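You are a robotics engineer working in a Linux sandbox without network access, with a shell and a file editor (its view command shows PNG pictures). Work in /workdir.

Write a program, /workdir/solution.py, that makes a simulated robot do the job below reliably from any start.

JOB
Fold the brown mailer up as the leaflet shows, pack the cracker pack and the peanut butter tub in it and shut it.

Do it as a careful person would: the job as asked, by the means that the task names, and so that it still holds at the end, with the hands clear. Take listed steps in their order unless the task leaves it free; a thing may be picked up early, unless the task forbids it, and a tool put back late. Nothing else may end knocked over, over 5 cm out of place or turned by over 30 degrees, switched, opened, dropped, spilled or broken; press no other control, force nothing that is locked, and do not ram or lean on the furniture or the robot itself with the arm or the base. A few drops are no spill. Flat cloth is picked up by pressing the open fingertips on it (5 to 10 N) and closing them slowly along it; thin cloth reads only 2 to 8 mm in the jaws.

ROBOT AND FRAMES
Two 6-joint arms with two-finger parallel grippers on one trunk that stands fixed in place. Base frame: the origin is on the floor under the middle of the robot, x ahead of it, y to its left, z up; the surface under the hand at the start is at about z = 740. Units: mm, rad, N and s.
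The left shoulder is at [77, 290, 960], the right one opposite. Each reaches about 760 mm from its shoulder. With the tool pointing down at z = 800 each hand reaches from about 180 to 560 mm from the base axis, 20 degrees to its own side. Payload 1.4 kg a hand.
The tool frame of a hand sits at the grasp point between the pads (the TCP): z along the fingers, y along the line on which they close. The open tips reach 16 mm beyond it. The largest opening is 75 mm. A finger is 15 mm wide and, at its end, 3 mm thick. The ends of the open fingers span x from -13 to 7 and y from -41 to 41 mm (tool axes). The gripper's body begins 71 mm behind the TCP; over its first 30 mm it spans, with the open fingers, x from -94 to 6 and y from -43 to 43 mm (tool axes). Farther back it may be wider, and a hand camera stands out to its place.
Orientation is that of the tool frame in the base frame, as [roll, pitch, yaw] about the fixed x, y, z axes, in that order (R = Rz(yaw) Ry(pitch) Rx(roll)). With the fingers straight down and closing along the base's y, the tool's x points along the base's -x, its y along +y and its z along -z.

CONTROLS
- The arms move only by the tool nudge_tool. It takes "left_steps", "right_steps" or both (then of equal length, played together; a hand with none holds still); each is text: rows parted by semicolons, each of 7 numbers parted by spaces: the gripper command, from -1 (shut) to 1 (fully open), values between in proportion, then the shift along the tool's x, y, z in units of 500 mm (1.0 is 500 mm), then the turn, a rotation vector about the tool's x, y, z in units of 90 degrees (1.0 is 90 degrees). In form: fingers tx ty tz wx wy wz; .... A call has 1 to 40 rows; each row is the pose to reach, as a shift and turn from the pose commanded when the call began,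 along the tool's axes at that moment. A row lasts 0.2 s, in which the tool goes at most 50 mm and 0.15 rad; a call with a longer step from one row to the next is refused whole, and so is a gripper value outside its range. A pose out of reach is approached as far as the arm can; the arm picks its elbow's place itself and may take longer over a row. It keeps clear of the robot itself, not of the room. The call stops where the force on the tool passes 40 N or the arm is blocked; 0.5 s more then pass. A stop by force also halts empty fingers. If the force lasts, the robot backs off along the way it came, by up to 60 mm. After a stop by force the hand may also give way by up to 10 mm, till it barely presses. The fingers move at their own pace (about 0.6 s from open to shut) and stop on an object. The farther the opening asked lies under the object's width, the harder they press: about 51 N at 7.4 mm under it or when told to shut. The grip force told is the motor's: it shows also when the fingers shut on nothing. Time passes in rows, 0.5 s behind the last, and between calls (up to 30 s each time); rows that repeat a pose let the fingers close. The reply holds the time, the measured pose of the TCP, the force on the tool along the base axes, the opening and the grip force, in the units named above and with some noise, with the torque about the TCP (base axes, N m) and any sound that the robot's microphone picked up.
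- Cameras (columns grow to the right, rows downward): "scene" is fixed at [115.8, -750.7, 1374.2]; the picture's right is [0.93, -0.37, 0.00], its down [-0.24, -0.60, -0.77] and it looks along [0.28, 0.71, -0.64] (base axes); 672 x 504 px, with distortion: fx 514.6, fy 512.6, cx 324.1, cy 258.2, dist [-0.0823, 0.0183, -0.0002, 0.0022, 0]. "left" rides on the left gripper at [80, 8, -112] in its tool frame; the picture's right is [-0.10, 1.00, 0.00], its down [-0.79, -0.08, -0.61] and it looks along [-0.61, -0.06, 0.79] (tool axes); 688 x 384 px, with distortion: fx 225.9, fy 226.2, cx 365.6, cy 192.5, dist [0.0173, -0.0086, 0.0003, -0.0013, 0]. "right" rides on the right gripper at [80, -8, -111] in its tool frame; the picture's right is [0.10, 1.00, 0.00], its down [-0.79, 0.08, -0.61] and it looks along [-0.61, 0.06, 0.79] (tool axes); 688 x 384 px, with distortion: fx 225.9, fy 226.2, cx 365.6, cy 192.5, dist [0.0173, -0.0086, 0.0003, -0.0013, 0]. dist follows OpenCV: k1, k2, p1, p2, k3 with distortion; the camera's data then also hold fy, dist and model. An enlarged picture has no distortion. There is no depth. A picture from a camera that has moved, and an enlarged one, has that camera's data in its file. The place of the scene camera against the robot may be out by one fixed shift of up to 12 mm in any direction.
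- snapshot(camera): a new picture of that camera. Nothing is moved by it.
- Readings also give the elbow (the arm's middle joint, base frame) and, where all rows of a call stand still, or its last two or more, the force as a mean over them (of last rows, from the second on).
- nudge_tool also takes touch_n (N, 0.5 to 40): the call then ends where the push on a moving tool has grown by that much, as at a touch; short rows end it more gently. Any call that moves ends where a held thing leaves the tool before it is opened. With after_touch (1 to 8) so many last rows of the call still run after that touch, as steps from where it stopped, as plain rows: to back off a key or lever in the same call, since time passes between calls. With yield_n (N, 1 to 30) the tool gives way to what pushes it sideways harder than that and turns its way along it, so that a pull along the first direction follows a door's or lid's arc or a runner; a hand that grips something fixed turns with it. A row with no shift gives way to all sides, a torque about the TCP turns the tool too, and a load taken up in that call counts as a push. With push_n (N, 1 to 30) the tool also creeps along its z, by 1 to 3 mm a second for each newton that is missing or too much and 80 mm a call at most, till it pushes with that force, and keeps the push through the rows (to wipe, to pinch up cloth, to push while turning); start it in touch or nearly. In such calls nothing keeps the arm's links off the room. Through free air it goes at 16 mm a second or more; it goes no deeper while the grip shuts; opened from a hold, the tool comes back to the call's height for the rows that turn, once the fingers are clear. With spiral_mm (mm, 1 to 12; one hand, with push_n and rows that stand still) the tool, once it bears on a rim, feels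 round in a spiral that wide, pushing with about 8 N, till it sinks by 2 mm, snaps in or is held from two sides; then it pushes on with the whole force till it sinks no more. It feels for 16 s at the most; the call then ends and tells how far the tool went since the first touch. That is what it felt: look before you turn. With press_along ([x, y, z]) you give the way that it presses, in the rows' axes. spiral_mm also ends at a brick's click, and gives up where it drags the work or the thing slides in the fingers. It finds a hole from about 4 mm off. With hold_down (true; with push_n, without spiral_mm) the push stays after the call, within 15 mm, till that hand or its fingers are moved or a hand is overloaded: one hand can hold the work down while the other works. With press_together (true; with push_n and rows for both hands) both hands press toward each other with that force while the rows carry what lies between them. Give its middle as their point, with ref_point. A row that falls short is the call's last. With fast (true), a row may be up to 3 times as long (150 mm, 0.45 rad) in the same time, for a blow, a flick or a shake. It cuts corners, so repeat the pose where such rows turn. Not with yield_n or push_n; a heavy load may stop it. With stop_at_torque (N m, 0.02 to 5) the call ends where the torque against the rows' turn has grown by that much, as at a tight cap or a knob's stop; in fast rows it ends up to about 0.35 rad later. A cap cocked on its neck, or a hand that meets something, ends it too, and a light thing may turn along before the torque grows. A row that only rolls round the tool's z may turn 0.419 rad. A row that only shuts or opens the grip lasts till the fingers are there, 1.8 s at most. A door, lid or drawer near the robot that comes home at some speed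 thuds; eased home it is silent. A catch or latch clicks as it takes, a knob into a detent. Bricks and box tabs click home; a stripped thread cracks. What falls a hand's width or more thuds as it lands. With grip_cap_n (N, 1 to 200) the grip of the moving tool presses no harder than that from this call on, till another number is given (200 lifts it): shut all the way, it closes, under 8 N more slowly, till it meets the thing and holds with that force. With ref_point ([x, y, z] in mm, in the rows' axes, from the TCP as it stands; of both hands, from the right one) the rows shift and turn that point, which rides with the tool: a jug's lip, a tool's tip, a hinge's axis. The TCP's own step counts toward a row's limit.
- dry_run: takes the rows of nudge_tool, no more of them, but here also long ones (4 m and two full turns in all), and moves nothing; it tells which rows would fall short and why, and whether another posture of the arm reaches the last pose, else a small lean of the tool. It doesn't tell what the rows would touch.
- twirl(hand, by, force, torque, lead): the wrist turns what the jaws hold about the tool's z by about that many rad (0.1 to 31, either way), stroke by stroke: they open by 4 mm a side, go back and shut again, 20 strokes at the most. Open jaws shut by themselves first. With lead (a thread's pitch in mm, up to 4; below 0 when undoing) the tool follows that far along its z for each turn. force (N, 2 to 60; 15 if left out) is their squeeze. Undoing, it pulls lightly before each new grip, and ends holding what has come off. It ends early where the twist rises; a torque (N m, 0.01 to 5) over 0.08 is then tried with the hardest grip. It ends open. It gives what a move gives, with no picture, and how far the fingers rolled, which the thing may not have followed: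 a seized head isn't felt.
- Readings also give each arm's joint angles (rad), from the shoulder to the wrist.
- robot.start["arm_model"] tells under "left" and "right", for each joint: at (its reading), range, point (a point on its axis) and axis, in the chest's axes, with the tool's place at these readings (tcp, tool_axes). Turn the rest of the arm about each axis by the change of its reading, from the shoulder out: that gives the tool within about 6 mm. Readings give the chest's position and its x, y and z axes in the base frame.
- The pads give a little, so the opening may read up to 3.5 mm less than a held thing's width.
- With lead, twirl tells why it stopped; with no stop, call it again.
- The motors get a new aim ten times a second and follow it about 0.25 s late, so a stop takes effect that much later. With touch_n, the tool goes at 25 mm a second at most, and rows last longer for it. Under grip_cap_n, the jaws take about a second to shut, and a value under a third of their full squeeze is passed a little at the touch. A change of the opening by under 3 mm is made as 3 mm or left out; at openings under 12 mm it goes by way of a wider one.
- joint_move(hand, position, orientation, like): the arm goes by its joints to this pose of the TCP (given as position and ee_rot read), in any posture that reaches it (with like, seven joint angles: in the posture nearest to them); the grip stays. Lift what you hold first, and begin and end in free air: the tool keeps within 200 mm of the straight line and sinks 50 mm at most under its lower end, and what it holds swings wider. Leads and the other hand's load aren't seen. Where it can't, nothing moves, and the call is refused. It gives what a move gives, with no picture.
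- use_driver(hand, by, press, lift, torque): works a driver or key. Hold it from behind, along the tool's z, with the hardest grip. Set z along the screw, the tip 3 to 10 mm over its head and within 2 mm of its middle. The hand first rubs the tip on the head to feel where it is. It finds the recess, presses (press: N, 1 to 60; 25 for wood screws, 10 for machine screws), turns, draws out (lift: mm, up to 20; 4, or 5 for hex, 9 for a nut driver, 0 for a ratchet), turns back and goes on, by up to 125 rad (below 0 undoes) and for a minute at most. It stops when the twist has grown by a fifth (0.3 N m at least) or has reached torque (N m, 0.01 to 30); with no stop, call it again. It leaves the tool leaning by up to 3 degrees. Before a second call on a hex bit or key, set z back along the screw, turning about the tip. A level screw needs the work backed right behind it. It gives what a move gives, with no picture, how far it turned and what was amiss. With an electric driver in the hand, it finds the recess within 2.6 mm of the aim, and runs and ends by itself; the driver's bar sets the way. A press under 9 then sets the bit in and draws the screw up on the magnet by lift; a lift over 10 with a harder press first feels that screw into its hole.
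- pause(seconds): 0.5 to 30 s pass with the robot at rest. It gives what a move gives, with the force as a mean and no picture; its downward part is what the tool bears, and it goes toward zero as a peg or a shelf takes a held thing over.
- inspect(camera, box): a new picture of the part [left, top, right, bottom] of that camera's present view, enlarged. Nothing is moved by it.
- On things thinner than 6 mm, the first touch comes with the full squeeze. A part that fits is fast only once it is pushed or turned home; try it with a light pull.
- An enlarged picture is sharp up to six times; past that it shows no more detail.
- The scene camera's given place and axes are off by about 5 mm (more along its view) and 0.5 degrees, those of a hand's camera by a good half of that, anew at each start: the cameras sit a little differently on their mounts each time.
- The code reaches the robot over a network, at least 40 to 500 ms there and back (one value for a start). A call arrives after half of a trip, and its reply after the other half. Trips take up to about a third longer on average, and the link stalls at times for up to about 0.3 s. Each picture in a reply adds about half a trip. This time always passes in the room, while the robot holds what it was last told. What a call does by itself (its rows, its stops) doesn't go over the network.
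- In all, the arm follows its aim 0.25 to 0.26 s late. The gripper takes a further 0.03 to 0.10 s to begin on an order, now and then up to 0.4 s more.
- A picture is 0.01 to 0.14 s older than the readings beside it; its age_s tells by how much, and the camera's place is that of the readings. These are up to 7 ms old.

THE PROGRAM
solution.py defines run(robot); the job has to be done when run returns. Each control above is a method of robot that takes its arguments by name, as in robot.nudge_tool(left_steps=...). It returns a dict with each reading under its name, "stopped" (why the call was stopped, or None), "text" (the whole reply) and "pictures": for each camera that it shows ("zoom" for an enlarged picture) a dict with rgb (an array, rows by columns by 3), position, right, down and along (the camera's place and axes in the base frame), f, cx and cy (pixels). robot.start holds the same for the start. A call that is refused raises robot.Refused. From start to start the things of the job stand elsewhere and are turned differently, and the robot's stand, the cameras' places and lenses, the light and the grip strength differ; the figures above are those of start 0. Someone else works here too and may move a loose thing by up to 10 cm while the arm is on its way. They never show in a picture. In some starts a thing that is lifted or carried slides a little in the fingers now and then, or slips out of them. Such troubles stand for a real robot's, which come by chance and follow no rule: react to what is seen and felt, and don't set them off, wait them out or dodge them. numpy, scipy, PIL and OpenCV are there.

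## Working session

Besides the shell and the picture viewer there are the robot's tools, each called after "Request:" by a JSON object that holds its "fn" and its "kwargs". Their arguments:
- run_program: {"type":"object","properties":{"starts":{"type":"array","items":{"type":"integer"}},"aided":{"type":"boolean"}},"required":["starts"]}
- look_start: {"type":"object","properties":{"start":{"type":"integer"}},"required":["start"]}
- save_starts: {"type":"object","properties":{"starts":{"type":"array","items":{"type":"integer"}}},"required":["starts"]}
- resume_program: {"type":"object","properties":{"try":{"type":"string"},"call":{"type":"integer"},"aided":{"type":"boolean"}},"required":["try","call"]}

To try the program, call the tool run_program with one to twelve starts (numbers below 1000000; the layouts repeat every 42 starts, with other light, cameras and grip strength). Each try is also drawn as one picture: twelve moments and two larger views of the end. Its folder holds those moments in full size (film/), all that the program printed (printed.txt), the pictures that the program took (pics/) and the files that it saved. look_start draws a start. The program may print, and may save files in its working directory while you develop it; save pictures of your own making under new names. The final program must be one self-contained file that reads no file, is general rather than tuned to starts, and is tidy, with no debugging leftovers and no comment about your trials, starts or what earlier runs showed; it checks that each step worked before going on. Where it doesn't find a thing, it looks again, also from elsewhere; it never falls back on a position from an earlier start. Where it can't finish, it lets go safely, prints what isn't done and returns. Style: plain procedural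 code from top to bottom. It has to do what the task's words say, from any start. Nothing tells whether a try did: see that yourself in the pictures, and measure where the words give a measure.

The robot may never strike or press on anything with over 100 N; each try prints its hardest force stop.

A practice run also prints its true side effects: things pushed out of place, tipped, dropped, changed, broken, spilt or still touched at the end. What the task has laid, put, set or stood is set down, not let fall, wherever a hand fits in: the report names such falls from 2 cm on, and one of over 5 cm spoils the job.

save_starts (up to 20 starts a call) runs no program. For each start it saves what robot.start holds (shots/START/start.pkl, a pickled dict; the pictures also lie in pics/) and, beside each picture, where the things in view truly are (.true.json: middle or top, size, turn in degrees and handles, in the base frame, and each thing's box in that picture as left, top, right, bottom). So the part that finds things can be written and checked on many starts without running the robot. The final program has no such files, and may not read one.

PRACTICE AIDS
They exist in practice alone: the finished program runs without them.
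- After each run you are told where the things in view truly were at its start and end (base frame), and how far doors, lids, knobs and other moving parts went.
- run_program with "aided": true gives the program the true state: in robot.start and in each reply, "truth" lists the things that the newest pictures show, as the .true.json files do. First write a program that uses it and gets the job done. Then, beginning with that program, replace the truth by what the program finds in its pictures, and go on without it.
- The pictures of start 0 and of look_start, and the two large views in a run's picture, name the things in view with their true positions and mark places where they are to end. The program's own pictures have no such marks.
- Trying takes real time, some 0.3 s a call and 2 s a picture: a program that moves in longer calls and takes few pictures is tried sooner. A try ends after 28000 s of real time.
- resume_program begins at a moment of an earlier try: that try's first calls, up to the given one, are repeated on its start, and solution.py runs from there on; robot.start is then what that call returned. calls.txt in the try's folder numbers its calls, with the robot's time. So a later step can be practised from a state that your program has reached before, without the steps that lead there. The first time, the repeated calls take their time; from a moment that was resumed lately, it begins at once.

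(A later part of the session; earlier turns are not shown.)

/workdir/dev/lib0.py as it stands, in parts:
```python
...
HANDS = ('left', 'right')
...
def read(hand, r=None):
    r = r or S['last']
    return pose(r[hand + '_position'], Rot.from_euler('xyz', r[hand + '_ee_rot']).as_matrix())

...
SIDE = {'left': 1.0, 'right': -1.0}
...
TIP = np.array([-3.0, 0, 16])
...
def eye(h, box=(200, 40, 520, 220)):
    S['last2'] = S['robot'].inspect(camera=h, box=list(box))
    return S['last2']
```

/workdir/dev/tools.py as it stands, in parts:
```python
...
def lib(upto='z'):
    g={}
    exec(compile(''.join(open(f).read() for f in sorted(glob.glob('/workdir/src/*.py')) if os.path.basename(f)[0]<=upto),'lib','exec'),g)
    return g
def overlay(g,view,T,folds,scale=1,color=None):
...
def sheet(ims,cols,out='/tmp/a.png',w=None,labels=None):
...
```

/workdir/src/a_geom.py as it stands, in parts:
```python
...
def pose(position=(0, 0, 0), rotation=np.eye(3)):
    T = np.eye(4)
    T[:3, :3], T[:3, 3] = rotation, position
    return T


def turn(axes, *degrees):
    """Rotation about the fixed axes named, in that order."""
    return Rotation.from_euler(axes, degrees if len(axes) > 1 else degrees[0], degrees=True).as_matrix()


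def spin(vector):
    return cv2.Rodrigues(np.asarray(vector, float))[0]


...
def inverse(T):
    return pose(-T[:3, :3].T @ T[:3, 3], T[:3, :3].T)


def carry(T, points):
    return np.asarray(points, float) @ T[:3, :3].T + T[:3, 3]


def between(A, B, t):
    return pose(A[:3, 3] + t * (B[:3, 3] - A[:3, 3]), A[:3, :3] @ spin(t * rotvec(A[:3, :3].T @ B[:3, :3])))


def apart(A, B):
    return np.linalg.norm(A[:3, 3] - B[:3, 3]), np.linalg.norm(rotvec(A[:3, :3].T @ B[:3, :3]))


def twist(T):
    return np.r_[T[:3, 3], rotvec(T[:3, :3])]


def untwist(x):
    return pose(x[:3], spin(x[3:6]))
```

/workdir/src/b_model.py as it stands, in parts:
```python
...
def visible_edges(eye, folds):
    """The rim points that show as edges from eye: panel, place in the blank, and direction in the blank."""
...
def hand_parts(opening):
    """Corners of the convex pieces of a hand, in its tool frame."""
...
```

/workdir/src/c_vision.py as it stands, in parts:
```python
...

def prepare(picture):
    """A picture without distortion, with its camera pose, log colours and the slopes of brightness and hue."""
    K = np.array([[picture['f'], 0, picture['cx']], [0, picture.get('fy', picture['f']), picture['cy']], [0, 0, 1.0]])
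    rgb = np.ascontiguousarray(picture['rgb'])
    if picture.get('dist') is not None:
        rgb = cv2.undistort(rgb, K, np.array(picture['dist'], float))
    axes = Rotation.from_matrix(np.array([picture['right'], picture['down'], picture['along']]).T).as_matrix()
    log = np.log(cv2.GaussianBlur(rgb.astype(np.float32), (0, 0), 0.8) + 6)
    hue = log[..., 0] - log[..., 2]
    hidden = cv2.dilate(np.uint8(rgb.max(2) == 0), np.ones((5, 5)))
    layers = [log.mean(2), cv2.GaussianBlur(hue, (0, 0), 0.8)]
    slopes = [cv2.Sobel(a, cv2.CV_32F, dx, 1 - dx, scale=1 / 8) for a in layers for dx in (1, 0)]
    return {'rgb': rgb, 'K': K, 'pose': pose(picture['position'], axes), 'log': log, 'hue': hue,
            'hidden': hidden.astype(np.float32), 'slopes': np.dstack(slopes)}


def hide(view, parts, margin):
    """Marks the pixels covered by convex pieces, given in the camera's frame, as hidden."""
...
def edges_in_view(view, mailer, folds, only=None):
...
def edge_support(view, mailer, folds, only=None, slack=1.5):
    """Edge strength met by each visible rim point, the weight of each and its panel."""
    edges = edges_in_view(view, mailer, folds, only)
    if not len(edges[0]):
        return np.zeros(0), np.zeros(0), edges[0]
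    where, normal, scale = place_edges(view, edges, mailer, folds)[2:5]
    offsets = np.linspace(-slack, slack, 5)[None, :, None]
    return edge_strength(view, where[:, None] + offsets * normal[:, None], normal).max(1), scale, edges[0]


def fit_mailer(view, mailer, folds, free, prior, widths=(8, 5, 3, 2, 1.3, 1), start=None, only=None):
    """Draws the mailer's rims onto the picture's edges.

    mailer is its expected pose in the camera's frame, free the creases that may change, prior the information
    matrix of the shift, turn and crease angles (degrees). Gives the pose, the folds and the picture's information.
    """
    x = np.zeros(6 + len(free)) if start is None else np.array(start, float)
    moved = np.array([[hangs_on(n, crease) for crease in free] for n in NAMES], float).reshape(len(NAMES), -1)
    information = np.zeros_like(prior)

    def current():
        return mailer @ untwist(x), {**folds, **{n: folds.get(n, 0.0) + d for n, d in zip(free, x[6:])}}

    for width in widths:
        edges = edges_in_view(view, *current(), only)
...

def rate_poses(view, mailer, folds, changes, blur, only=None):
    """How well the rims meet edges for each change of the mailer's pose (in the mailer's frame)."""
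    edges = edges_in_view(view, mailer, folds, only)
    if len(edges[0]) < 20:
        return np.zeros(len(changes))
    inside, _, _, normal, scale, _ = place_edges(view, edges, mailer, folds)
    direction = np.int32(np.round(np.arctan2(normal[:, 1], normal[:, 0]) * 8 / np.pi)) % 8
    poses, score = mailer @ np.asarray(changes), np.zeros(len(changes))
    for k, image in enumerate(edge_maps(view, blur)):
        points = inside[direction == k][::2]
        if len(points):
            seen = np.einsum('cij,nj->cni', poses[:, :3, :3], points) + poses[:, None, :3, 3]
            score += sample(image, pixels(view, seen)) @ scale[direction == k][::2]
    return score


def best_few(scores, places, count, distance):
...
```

View /tmp/a.png

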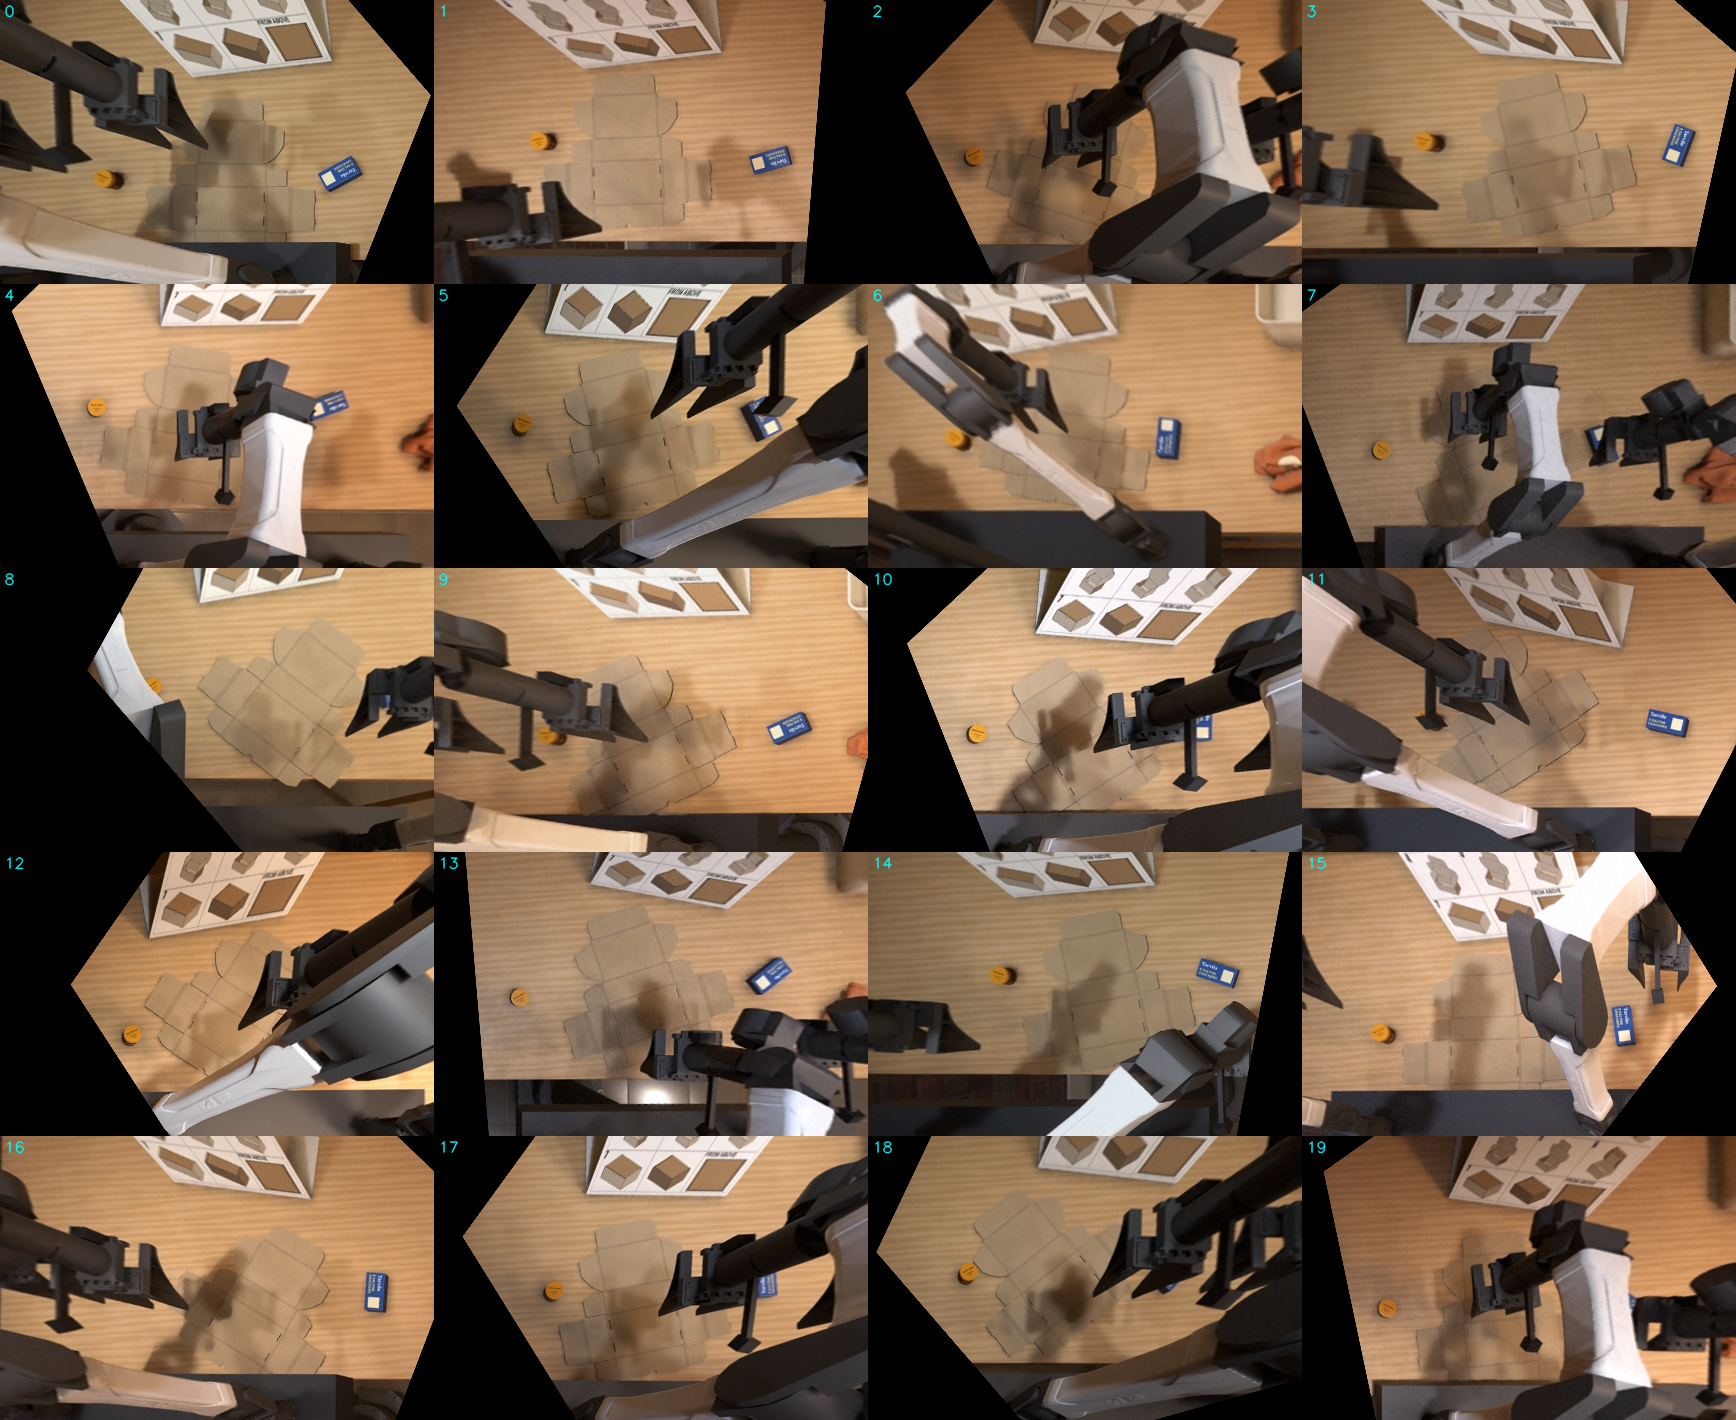

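```bash
cd /workdir
cat > src/d_arm.py <<'E'

# ---------------------------------------------------------------- the arms
# state['x'] holds all that is estimated from pictures, state['P'] its covariance: for each arm its joint offsets,
# sag, joint gains, base and camera mount errors; the scene camera's error; the mailer's x, y and turn.

JOINT_RANGE = np.array([[-2.58, 2.58], [-1.535, 2.059], [0.035, 3.054], [-1.535, 1.535], [0.035, 3.106], [-2.059, 2.059]])
JOINT_STIFFNESS = np.array([80, 80, 80, 10, 10, 10.0])
LINK_WEIGHT = np.array([14.4, 9.6, 4.6, 3.9, 7.8])
WRIST_TO_TCP = np.array([44.0, 0.0, 166.3])
BLOCK = {'left': slice(0, 30), 'right': slice(30, 60), 'scene': slice(60, 66), 'mailer': slice(66, 69)}
MM_DEG = np.array([1, 1, 1, np.pi / 180, np.pi / 180, np.pi / 180])
ARM_MEAN = np.r_[np.zeros(6), 0, 0.05, 0.12, 0.4, 0.4, 0.4, np.zeros(18)]
ARM_SPREAD = np.r_[1, 1.5, 1.5, 3, 2.5, 3.5, 0.01, 0.08, 0.1, 0.4, 0.6, 0.6, 0.5, 0.4, 0.6, 0.6, 0.4, 0.2,
                   4, 4, 3, 0.4, 0.7, 0.1, 2, 2, 2, 0.3, 0.3, 0.3]


class Failure(Exception):
    pass


def arm_chain(hand, q):
    """The tool's pose at joint angles q, with a point on each joint's axis and that axis."""
    s = SIDE[hand]
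    R, p, points, axes = np.eye(3), np.array([60, 300 * s, 960.0]), [], []
    for link, axis, angle in (((0, 0, 0), (0, 0, -s), q[0]), ((20, 0, 0), (0, 1, 0), q[1]),
                              ((0, 0, 264), (0, 1, 0), q[2]), ((-60, 0, 245), (0, 1, 0), q[3] - np.pi / 2),
                              ((74, 0, 0), (0, 0, s), q[4] - np.pi / 2), ((0, 0, 0), (-s, 0, 0), q[5])):
        p = p + R @ link
        points.append(p)
        axes.append(R @ axis)
        R = R @ spin(np.multiply(axis, angle))
    R = R @ [[0, 0, 1], [0, 1, 0], [-1, 0, 0]]
    return pose(p + R @ WRIST_TO_TCP, R), np.array(points), np.array(axes)


def joints_for(hand, T):
    """Joint angles that give the tool pose T; beyond the arm's length, the elbow comes out beyond its range."""
    s = SIDE[hand]
    wrist = T[:3, 3] - T[:3, :3] @ WRIST_TO_TCP - (60, 300 * s, 960)
    heading = np.arctan2(wrist[1], wrist[0])
    R = spin([0, 0, -heading]) @ T[:3, :3]
    pitch, swing = np.arctan2(-R[2, 2], R[0, 2]), np.arcsin(np.clip(R[1, 2], -1, 1))
    across = (spin([0, pitch, 0]) @ spin([0, 0, swing])).T @ R[:, 1]
    out, up = np.hypot(*wrist[:2]) - 20 - 74 * np.cos(pitch), wrist[2] + 74 * np.sin(pitch)
    upper, fore = 264.0, np.hypot(245, 60)
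    bend = (out ** 2 + up ** 2 - upper ** 2 - fore ** 2) / (2 * upper * fore)
    elbow = np.arccos(np.clip(bend, -1, 1))
    shoulder = np.arctan2(out, up) - np.arctan2(fore * np.sin(elbow), upper + fore * np.cos(elbow))
    elbow += np.arctan2(60, 245) if bend < 0.995 else -bend
    return np.array([-s * heading, shoulder, elbow, pitch - shoulder - elbow + np.pi / 2, np.pi / 2 + s * swing,
                     -s * np.arctan2(across[2], across[1])])


def joint_margin(hand, T):
    q = joints_for(hand, T)
    return min((q - JOINT_RANGE[:, 0]).min(), (JOINT_RANGE[:, 1] - q).min())


def joint_errors(hand, q, errors):
    T, p, axes = arm_chain(hand, q)
    centres = np.array([(p[1] + p[2]) / 2, (p[2] + p[3]) / 2, (p[3] + p[4]) / 2, p[4], carry(T, (-30, 0, -100))])
    lever = (centres[None] - p[:, None]) / 1000
    load = np.triu(lever[..., 0] * axes[:, 1:2] - lever[..., 1] * axes[:, :1], -1) @ LINK_WEIGHT
    return np.radians(errors[0] + errors[1] * load + errors[2] * (q - (0.5, 0.5, 1.5, 0.8, 1.5, 0.5)))


def base_error(hand, errors):
    base = pose((60, 300 * SIDE[hand], 960))
    return base @ untwist(errors[3] * MM_DEG) @ inverse(base)


def true_tool(hand, reading, x=None):
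    """Where the tool truly is when the robot reads this pose."""
    errors, q = (state['x'] if x is None else x)[BLOCK[hand]].reshape(5, 6), joints_for(hand, reading)
    return base_error(hand, errors) @ arm_chain(hand, q + joint_errors(hand, q, errors))[0]


def reading_for(hand, T):
    """The pose to command so that the tool truly gets to T."""
    errors = state['x'][BLOCK[hand]].reshape(5, 6)
    goal = joints_for(hand, inverse(base_error(hand, errors)) @ T)
    q = goal - joint_errors(hand, goal - joint_errors(hand, goal, errors), errors)
    return arm_chain(hand, np.clip(q, JOINT_RANGE[:, 0] + 0.015, JOINT_RANGE[:, 1] - 0.015))[0]


def pressing(hand, T, force):
    """The pose to aim at so that the soft arm, with its tip held at T, pushes with this force (base axes)."""
    q = joints_for(hand, T)
    _, points, axes = arm_chain(hand, q)
    torques = np.cross(axes, (carry(T, TIP) - points) / 1000) @ force
    return arm_chain(hand, q + torques / JOINT_STIFFNESS)[0]


def reading(hand):
    reply = state['reply']
    return pose(reply[hand + '_position'], Rotation.from_euler('xyz', reply[hand + '_ee_rot']).as_matrix())


def tool(hand):
    return true_tool(hand, reading(hand))


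def aimed(hand):
    return true_tool(hand, state['command'][hand])


def begin(robot):
    state.update(robot=robot, reply=robot.start, grip={hand: 1.0 for hand in HANDS}, folds={},
                 x=np.r_[ARM_MEAN, ARM_MEAN, np.zeros(6), 360, 0, 0], random=np.random.default_rng(0),
                 P=np.diag(np.r_[ARM_SPREAD, ARM_SPREAD, 8, 8, 8, 0.5, 0.5, 0.5, 70, 90, 30] ** 2))
    state['command'] = {hand: reading(hand) for hand in HANDS}
    state['mount'] = {hand: inverse(reading(hand)) @ given_pose(robot.start['pictures'][hand]) for hand in HANDS}


# ---------------------------------------------------------------- moving

def plan_rows(paths, step):
    """Commands, one a row, that take the hands together through their lists of true poses."""
    rows, at = {hand: [] for hand in paths}, {hand: aimed(hand) for hand in paths}
    for k in range(max(len(path) for path in paths.values())):
        to = {hand: path[min(k, len(path) - 1)] for hand, path in paths.items()}
        gaps = np.array([apart(at[hand], to[hand]) for hand in paths])
        count = max(1, int(np.ceil((gaps / (step, min(0.13, step / 150))).max() - 0.01)))
        for hand in paths:
            rows[hand] += [reading_for(hand, between(at[hand], to[hand], (i + 1) / count)) for i in range(count)]
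        at = to
    return rows


def within_row_limits(rows):
    """The same rows with more in between wherever a step is too long."""
    lines = {hand: [state['command'][hand]] + rows[hand] for hand in rows}
    result = {hand: [] for hand in rows}
    for k in range(len(next(iter(rows.values())))):
        count = int(max(np.divide(apart(*line[k:k + 2]), (48, 0.145)).max() for line in lines.values())) + 1
        for hand, line in lines.items():
            result[hand] += [between(line[k], line[k + 1], (i + 1) / count) for i in range(count)]
    return result


def move(paths, step=40.0, grip=None, **options):
    """Plays true poses (a pose or a list of them for each hand named). Gives False if the robot stopped early."""
    paths = {hand: path if isinstance(path, list) else [path] for hand, path in paths.items()}
    rows = within_row_limits(plan_rows(paths, step))
    count = len(next(iter(rows.values())))
    for first in range(0, count, 40):
        steps = {}
        for hand in rows:
            if grip is not None:
                state['grip'][hand] = np.clip(grip / 37.5 - 1, -1, 1)
            back = inverse(state['command'][hand])
            numbers = [np.r_[state['grip'][hand], twist(back @ T) / np.repeat([500, np.pi / 2], 3)]
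                       for T in rows[hand][first:first + 40]]
            steps[hand + '_steps'] = '; '.join(' '.join('%.5f' % n for n in row) for row in numbers)
        reply = state['reply'] = state['robot'].nudge_tool(**steps, **options)
        lost = reply['stopped'] or 'out of reach' in reply['text']
        for hand in rows:
            state['command'][hand] = reading(hand) if lost else rows[hand][min(first + 40, count) - 1]
        if reply['stopped']:
            return False
    return True


def settle(goals, tolerance=1.5, tries=3):
    """Works off the joints' friction: corrects the aim till the fingertips stand at their goals."""
    for _ in range(tries):
        misses = {hand: carry(goal, TIP) - carry(tool(hand), TIP) for hand, goal in goals.items()}
        off = {hand: miss for hand, miss in misses.items() if np.linalg.norm(miss) > tolerance}
        if not off:
            return
        move({hand: pose(0.8 * np.clip(miss, -8, 8)) @ aimed(hand) for hand, miss in off.items()})
E
cat > src/e_look.py <<'E'

# ---------------------------------------------------------------- keeping track of the mailer

def mailer_pose(x=None):
    east, north, heading = (state['x'] if x is None else x)[BLOCK['mailer']]
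    return pose((east, north, TABLE), spin([0, 0, np.radians(heading)]))


def camera_pose(view, x=None):
    x, camera = state['x'] if x is None else x, view['camera']
    if camera == 'scene':
        return view['pose'] @ untwist(x[BLOCK['scene']] * MM_DEG)
    mount = state['mount'][camera]
    return true_tool(camera, view['pose'] @ inverse(mount), x) @ mount @ untwist(x[BLOCK[camera]][24:] * MM_DEG)


def mailer_in(view, x=None):
    return inverse(camera_pose(view, x)) @ mailer_pose(x)


def arm_parts(hand):
    """Convex pieces of a whole arm, in the base frame."""
    T = tool(hand)
    points = arm_chain(hand, joints_for(hand, T))[1]
    cube = np.array([(a, b, c) for a in (-1, 1) for b in (-1, 1) for c in (-1, 1)]) * 38.0
    links = [np.vstack([a + cube, b + cube]) for a, b in zip(points[:4], points[1:5])]
    return [carry(T, part) for part in hand_parts(state['reply'][hand + '_opening'])] + links


def open_view(picture, camera):
    """A prepared picture in which the robot's own parts are marked as hidden."""
    view = dict(prepare(picture), camera=camera)
    back = inverse(camera_pose(view))
    for hand in HANDS:
        if hand == camera:
            mount = inverse(state['mount'][hand])
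            parts = [carry(mount, part) for part in hand_parts(state['reply'][hand + '_opening'])]
        else:
            parts = [carry(back, part) for part in arm_parts(hand)]
        hide(view, parts, int(view['K'][0, 0] / (32 if hand == camera else 100)))
    return view


def take_view(camera):
    return open_view(state['robot'].snapshot(camera=camera)['pictures'][camera], camera)


def expectation(view):
    """The mailer's expected pose in the camera's frame, its slopes by the estimate, and the covariance of its error."""
    x, expected = state['x'], mailer_in(view)
    slopes = np.zeros((6, len(x)))
    for k in np.r_[BLOCK[view['camera']], BLOCK['mailer']]:
        slopes[:, k] = twist(inverse(expected) @ mailer_in(view, x + 0.01 * (np.arange(len(x)) == k))) / 0.01
    noise = np.diag((np.array([0.4, 0.4, 0.4, 0.05, 0.05, 0.05]) * MM_DEG) ** 2)
    if view['camera'] != 'scene':
        wrist = np.vstack([np.cross(np.eye(3), -inverse(expected)[:3, 3]).T, np.eye(3)])
        noise += wrist @ wrist.T * np.radians(0.2) ** 2
    return expected, slopes, slopes @ state['P'] @ slopes.T + noise


def search_poses(view, expected, folds, spread, count=3):
    """The few most promising shifts and turns of the mailer within a wide spread."""
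    root, random = np.linalg.cholesky(spread), state['random']
    points, shrink = random.normal(size=(3000, 6)) * 1.2, 0.3
    for blur in (7, 4, 2):
        changes = np.tile(np.eye(4), (len(points), 1, 1))
        changes[:, :3, 3], changes[:, :3, :3] = points @ root.T[:, :3], Rotation.from_rotvec(points @ root.T[:, 3:]).as_matrix()
        scores = rate_poses(view, expected, folds, changes, blur)
        scores = scores / (abs(scores).max() + 1e-9) - 0.006 * (points ** 2).sum(1)
        if blur > 2:
            points = np.repeat(points[np.argsort(-scores)[:40]], 40, axis=0) + shrink * random.normal(size=(1600, 6))
            shrink *= 0.4
    return points[best_few(scores, points, count, 0.6)] @ root.T


def match_view(view, doubts=None):
    """Fits the mailer to a view. doubts: the creases to be measured, each with the spread of its angle."""
    doubts, folds = doubts or {}, state['folds']
    expected, slopes, spread = expectation(view)
    prior = np.diag(np.r_[np.zeros(6), [d ** -2.0 for d in doubts.values()]])
    prior[:6, :6] = np.linalg.inv(spread)
    blur = view['K'][0, 0] * np.sqrt(np.trace(spread[:3, :3])) / np.linalg.norm(expected[:3, 3])
    starts = [np.zeros(6)] + (list(search_poses(view, expected, folds, spread)) if blur > 4 else [])
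    matches = []
    for start in starts:
        found, angles, information = fit_mailer(view, expected, folds, list(doubts), prior,
                                                np.r_[start, np.zeros(len(doubts))])
        strength, weight, panel = edge_support(view, found, angles)
        change = twist(inverse(expected) @ found)
        surprise = change @ prior[:6, :6] @ change
        matches.append({'score': strength @ weight - 0.5 * surprise, 'support': strength @ weight / (weight.sum() + 10),
                        'surprise': surprise, 'pose': found, 'folds': angles, 'change': change, 'slopes': slopes,
                        'spread': spread, 'left_over': np.linalg.inv(information + prior), 'doubts': doubts})
    return max(matches, key=lambda match: match['score'])


def absorb(match):
    """Takes a match into the estimate."""
    gain = state['P'] @ match['slopes'].T @ np.linalg.inv(match['spread'])
    state['x'] = state['x'] + gain @ match['change']
    state['P'] = state['P'] - gain @ (match['spread'] - match['left_over'][:6, :6]) @ gain.T
    state['folds'] = match['folds']


def loosen(shift, degrees):
    """The mailer may have moved by about this much."""
    block = BLOCK['mailer']
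    state['P'][block, block] += np.diag([shift ** 2, shift ** 2, degrees ** 2])


def forget_mailer(place, spread):
    block = BLOCK['mailer']
    state['x'][block], state['P'][block], state['P'][:, block] = place, 0, 0
    state['P'][block, block] = np.diag(np.square(spread))


def search_blank(view):
    """The best match of the flat blank anywhere in front of the robot, and the place that it started from."""
    grid = np.array([(x, y) for x in range(230, 500, 10) for y in range(-230, 231, 10)], float)
    found = []
    for heading in range(-56, 57, 7):
        forget_mailer((360, 0, heading), (1, 1, 1))
        changes = inverse(mailer_pose()) @ [pose((x, y, TABLE), mailer_pose()[:3, :3]) for x, y in grid]
        scores = rate_poses(view, mailer_in(view), {}, changes, 6)
        found += [(scores[k], *grid[k], heading) for k in best_few(scores, grid, 3, 35)]
    found = np.array(found)
    matches = []
    for k in best_few(found[:, 0], found[:, 1:] * (1, 1, 3), 5, 40):
        forget_mailer(found[k, 1:], (18, 18, 5))
        matches.append((match_view(view), found[k, 1:]))
    return max(matches, key=lambda pair: pair[0]['score'])
E
python3 - <<'E'
s=open('/workdir/src/c_vision.py').read()
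s=s.replace('''def prepare(picture):''','''def given_pose(picture):
    axes = np.array([picture['right'], picture['down'], picture['along']]).T
    return pose(picture['position'], Rotation.from_matrix(axes).as_matrix())


def prepare(picture):''')
s=s.replace('''    axes = Rotation.from_matrix(np.array([picture['right'], picture['down'], picture['along']]).T).as_matrix()
''','').replace("pose(picture['position'], axes)","given_pose(picture)")
s=s.replace("def fit_mailer(view, mailer, folds, free, prior, widths=(8, 5, 3, 2, 1.3, 1), start=None, only=None):","def fit_mailer(view, mailer, folds, free, prior, start, widths=(5, 3, 2, 1.3, 1), only=None):")
s=s.replace("x = np.zeros(6 + len(free)) if start is None else np.array(start, float)","x = np.array(start, float)")
s=s.replace('''    edges = edges_in_view(view, mailer, folds, only)
    if len(edges[0]) < 20:
        return np.zeros(len(changes))
    inside, _, _, normal, scale, _''','''    edges = [a[::2] for a in visible_edges(inverse(mailer)[:3, 3], folds)]
    inside, _, _, normal, scale, _''')
s=s.replace("def rate_poses(view, mailer, folds, changes, blur, only=None):","def rate_poses(view, mailer, folds, changes, blur):")
s=s.replace("inside[direction == k][::2]","inside[direction == k]").replace("scale[direction == k][::2]","scale[direction == k]")
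s=s.replace("seen = np.einsum('cij,nj->cni', poses[:, :3, :3], points) + poses[:, None, :3, 3]","seen = points @ poses[:, :3, :3].transpose(0, 2, 1) + poses[:, None, :3, 3]")
open('/workdir/src/c_vision.py','w').write(s)
E
cat > dev/t_find.py <<'E'
from tools import *
import time,types
g=lib(); globals().update({k:v for k,v in g.items() if not k.startswith('__')})
ims=[];lab=[]
for k in map(int,sys.argv[1:]):
    st=pickle.load(open(f'shots/{k}/start.pkl','rb'))
    t={}
    for c in ('scene','left','right'):
        for x in json.load(open(f'shots/{k}/pics/000_{c}.true.json'))['things']: t[x['name']]=x
    tr=np.r_[t['brown mailer']['centre'][:2],t['brown mailer']['yaw']+90]
    for c in ('scene','left','right'):
        begin(types.SimpleNamespace(start=st)); t0=time.time()
        v=open_view(st['pictures'][c],c)
        m,place=search_blank(v); forget_mailer(place,(18,18,5)); absorb(m)
        print(k,c,'%4.0f %.2f %4.1f'%(m['score'],m['support'],m['surprise']),state['x'][66:]-tr,'%.1fs'%(time.time()-t0),end=' | ')
        ims.append(overlay(g,v,m['pose'],{})); lab.append('%d %.2f'%(k,m['support']))
    print()
sheet(ims[:12],3,labels=lab,w=600)
E
time python3 dev/t_find.py 7 6 2 12 0 1 3 4 5 8 9 10
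```

```text
7 scene   51 0.20  0.7 [-41.1 148.8   4.6] 2.1s | 7 left  131 0.35  1.6 [-0.1  0.9  1.1] 2.0s | 7 right  210 0.55  1.3 [-5.7 -3.1  1.2] 2.1s | 
6 scene   41 0.34  0.0 [   8.4 -100.4   15.4] 2.1s | 6 left  193 0.56 10.6 [-35.  -21.5  -6.1] 2.1s | 6 right  177 0.40  0.2 [-0.1 -2.6  0.7] 2.1s | 
2 scene  103 0.48  1.2 [-9.3  2.9 -0.1] 2.1s | 2 left  196 0.52  1.5 [-9.6 -2.8 -1.9] 2.0s | 2 right  191 0.49  1.1 [-13.7   5.6   2.4] 2.0s | 
12 scene  169 0.65  0.4 [-10.3  15.    0.4] 2.1s | 12 left  223 0.49  4.3 [-2.4  7.1  2.6] 2.0s | 12 right  220 0.72  6.7 [-16.5  -0.4   1.1] 2.0s | 
0 scene  177 0.55  1.2 [-2.   7.8 -0.2] 2.2s | 0 left  200 0.49  1.6 [ 2.2 -5.8  1.4] 2.1s | 0 right   84 0.25 19.6 [ 124.8 -213.6   22.1] 2.1s | 
1 scene  113 0.40  0.6 [  7.1 -11.2  -0.3] 2.3s | 1 left  226 0.55  4.6 [ 5.9 -7.8 -0.2] 2.1s | 1 right   97 0.24  0.9 [-106.2   76.8   -9.6] 2.1s | 
3 scene  195 0.53  0.6 [-9.9 -9.5  0.1] 2.4s | 3 left  237 0.69  2.8 [-3.8 -0.8 -1.3] 2.1s | 3 right   88 0.23  3.7 [-72.2 159.8 -12.8] 2.2s | 
4 scene   55 0.21  0.2 [-87.3  38.2   6.7] 2.2s | 4 left  197 0.45  1.2 [-8.2 -6.6 -1.4] 2.2s | 4 right  156 0.55  1.0 [ 9.3 -5.9 -1.7] 2.3s | 
5 scene  265 0.72  1.0 [1.2 4.4 0.3] 2.4s | 5 left  157 0.42  0.3 [-2.3  0.3 -1.1] 2.2s | 5 right  215 0.45  4.8 [-14.5   3.7  -2.4] 2.2s | 
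8 scene  202 0.50  1.0 [-5.6 -6.5 -0.5] 2.4s | 8 left  171 0.56  0.5 [15.6  8.3  3.3] 2.2s | 8 right  148 0.45  2.3 [-1.4  8.7  0.4] 2.1s | 
9 scene  163 0.59  1.2 [-9.9  8.4  0.7] 2.4s | 9 left  151 0.42  1.5 [9.8 1.5 2.5] 2.2s | 9 right  196 0.54  2.1 [-4.   0.7 -1. ] 2.1s | 
10 scene  185 0.54  0.8 [7.9 1.9 0.1] 2.2s | 10 left   85 0.22  6.1 [132.7 250.3 -47.2] 2.2s | 10 right  103 0.28 10.4 [-42.5  65.6 -27.1] 2.2s | 
real	1m18.702s
user	1m31.299s
sys	0m1.310s
```

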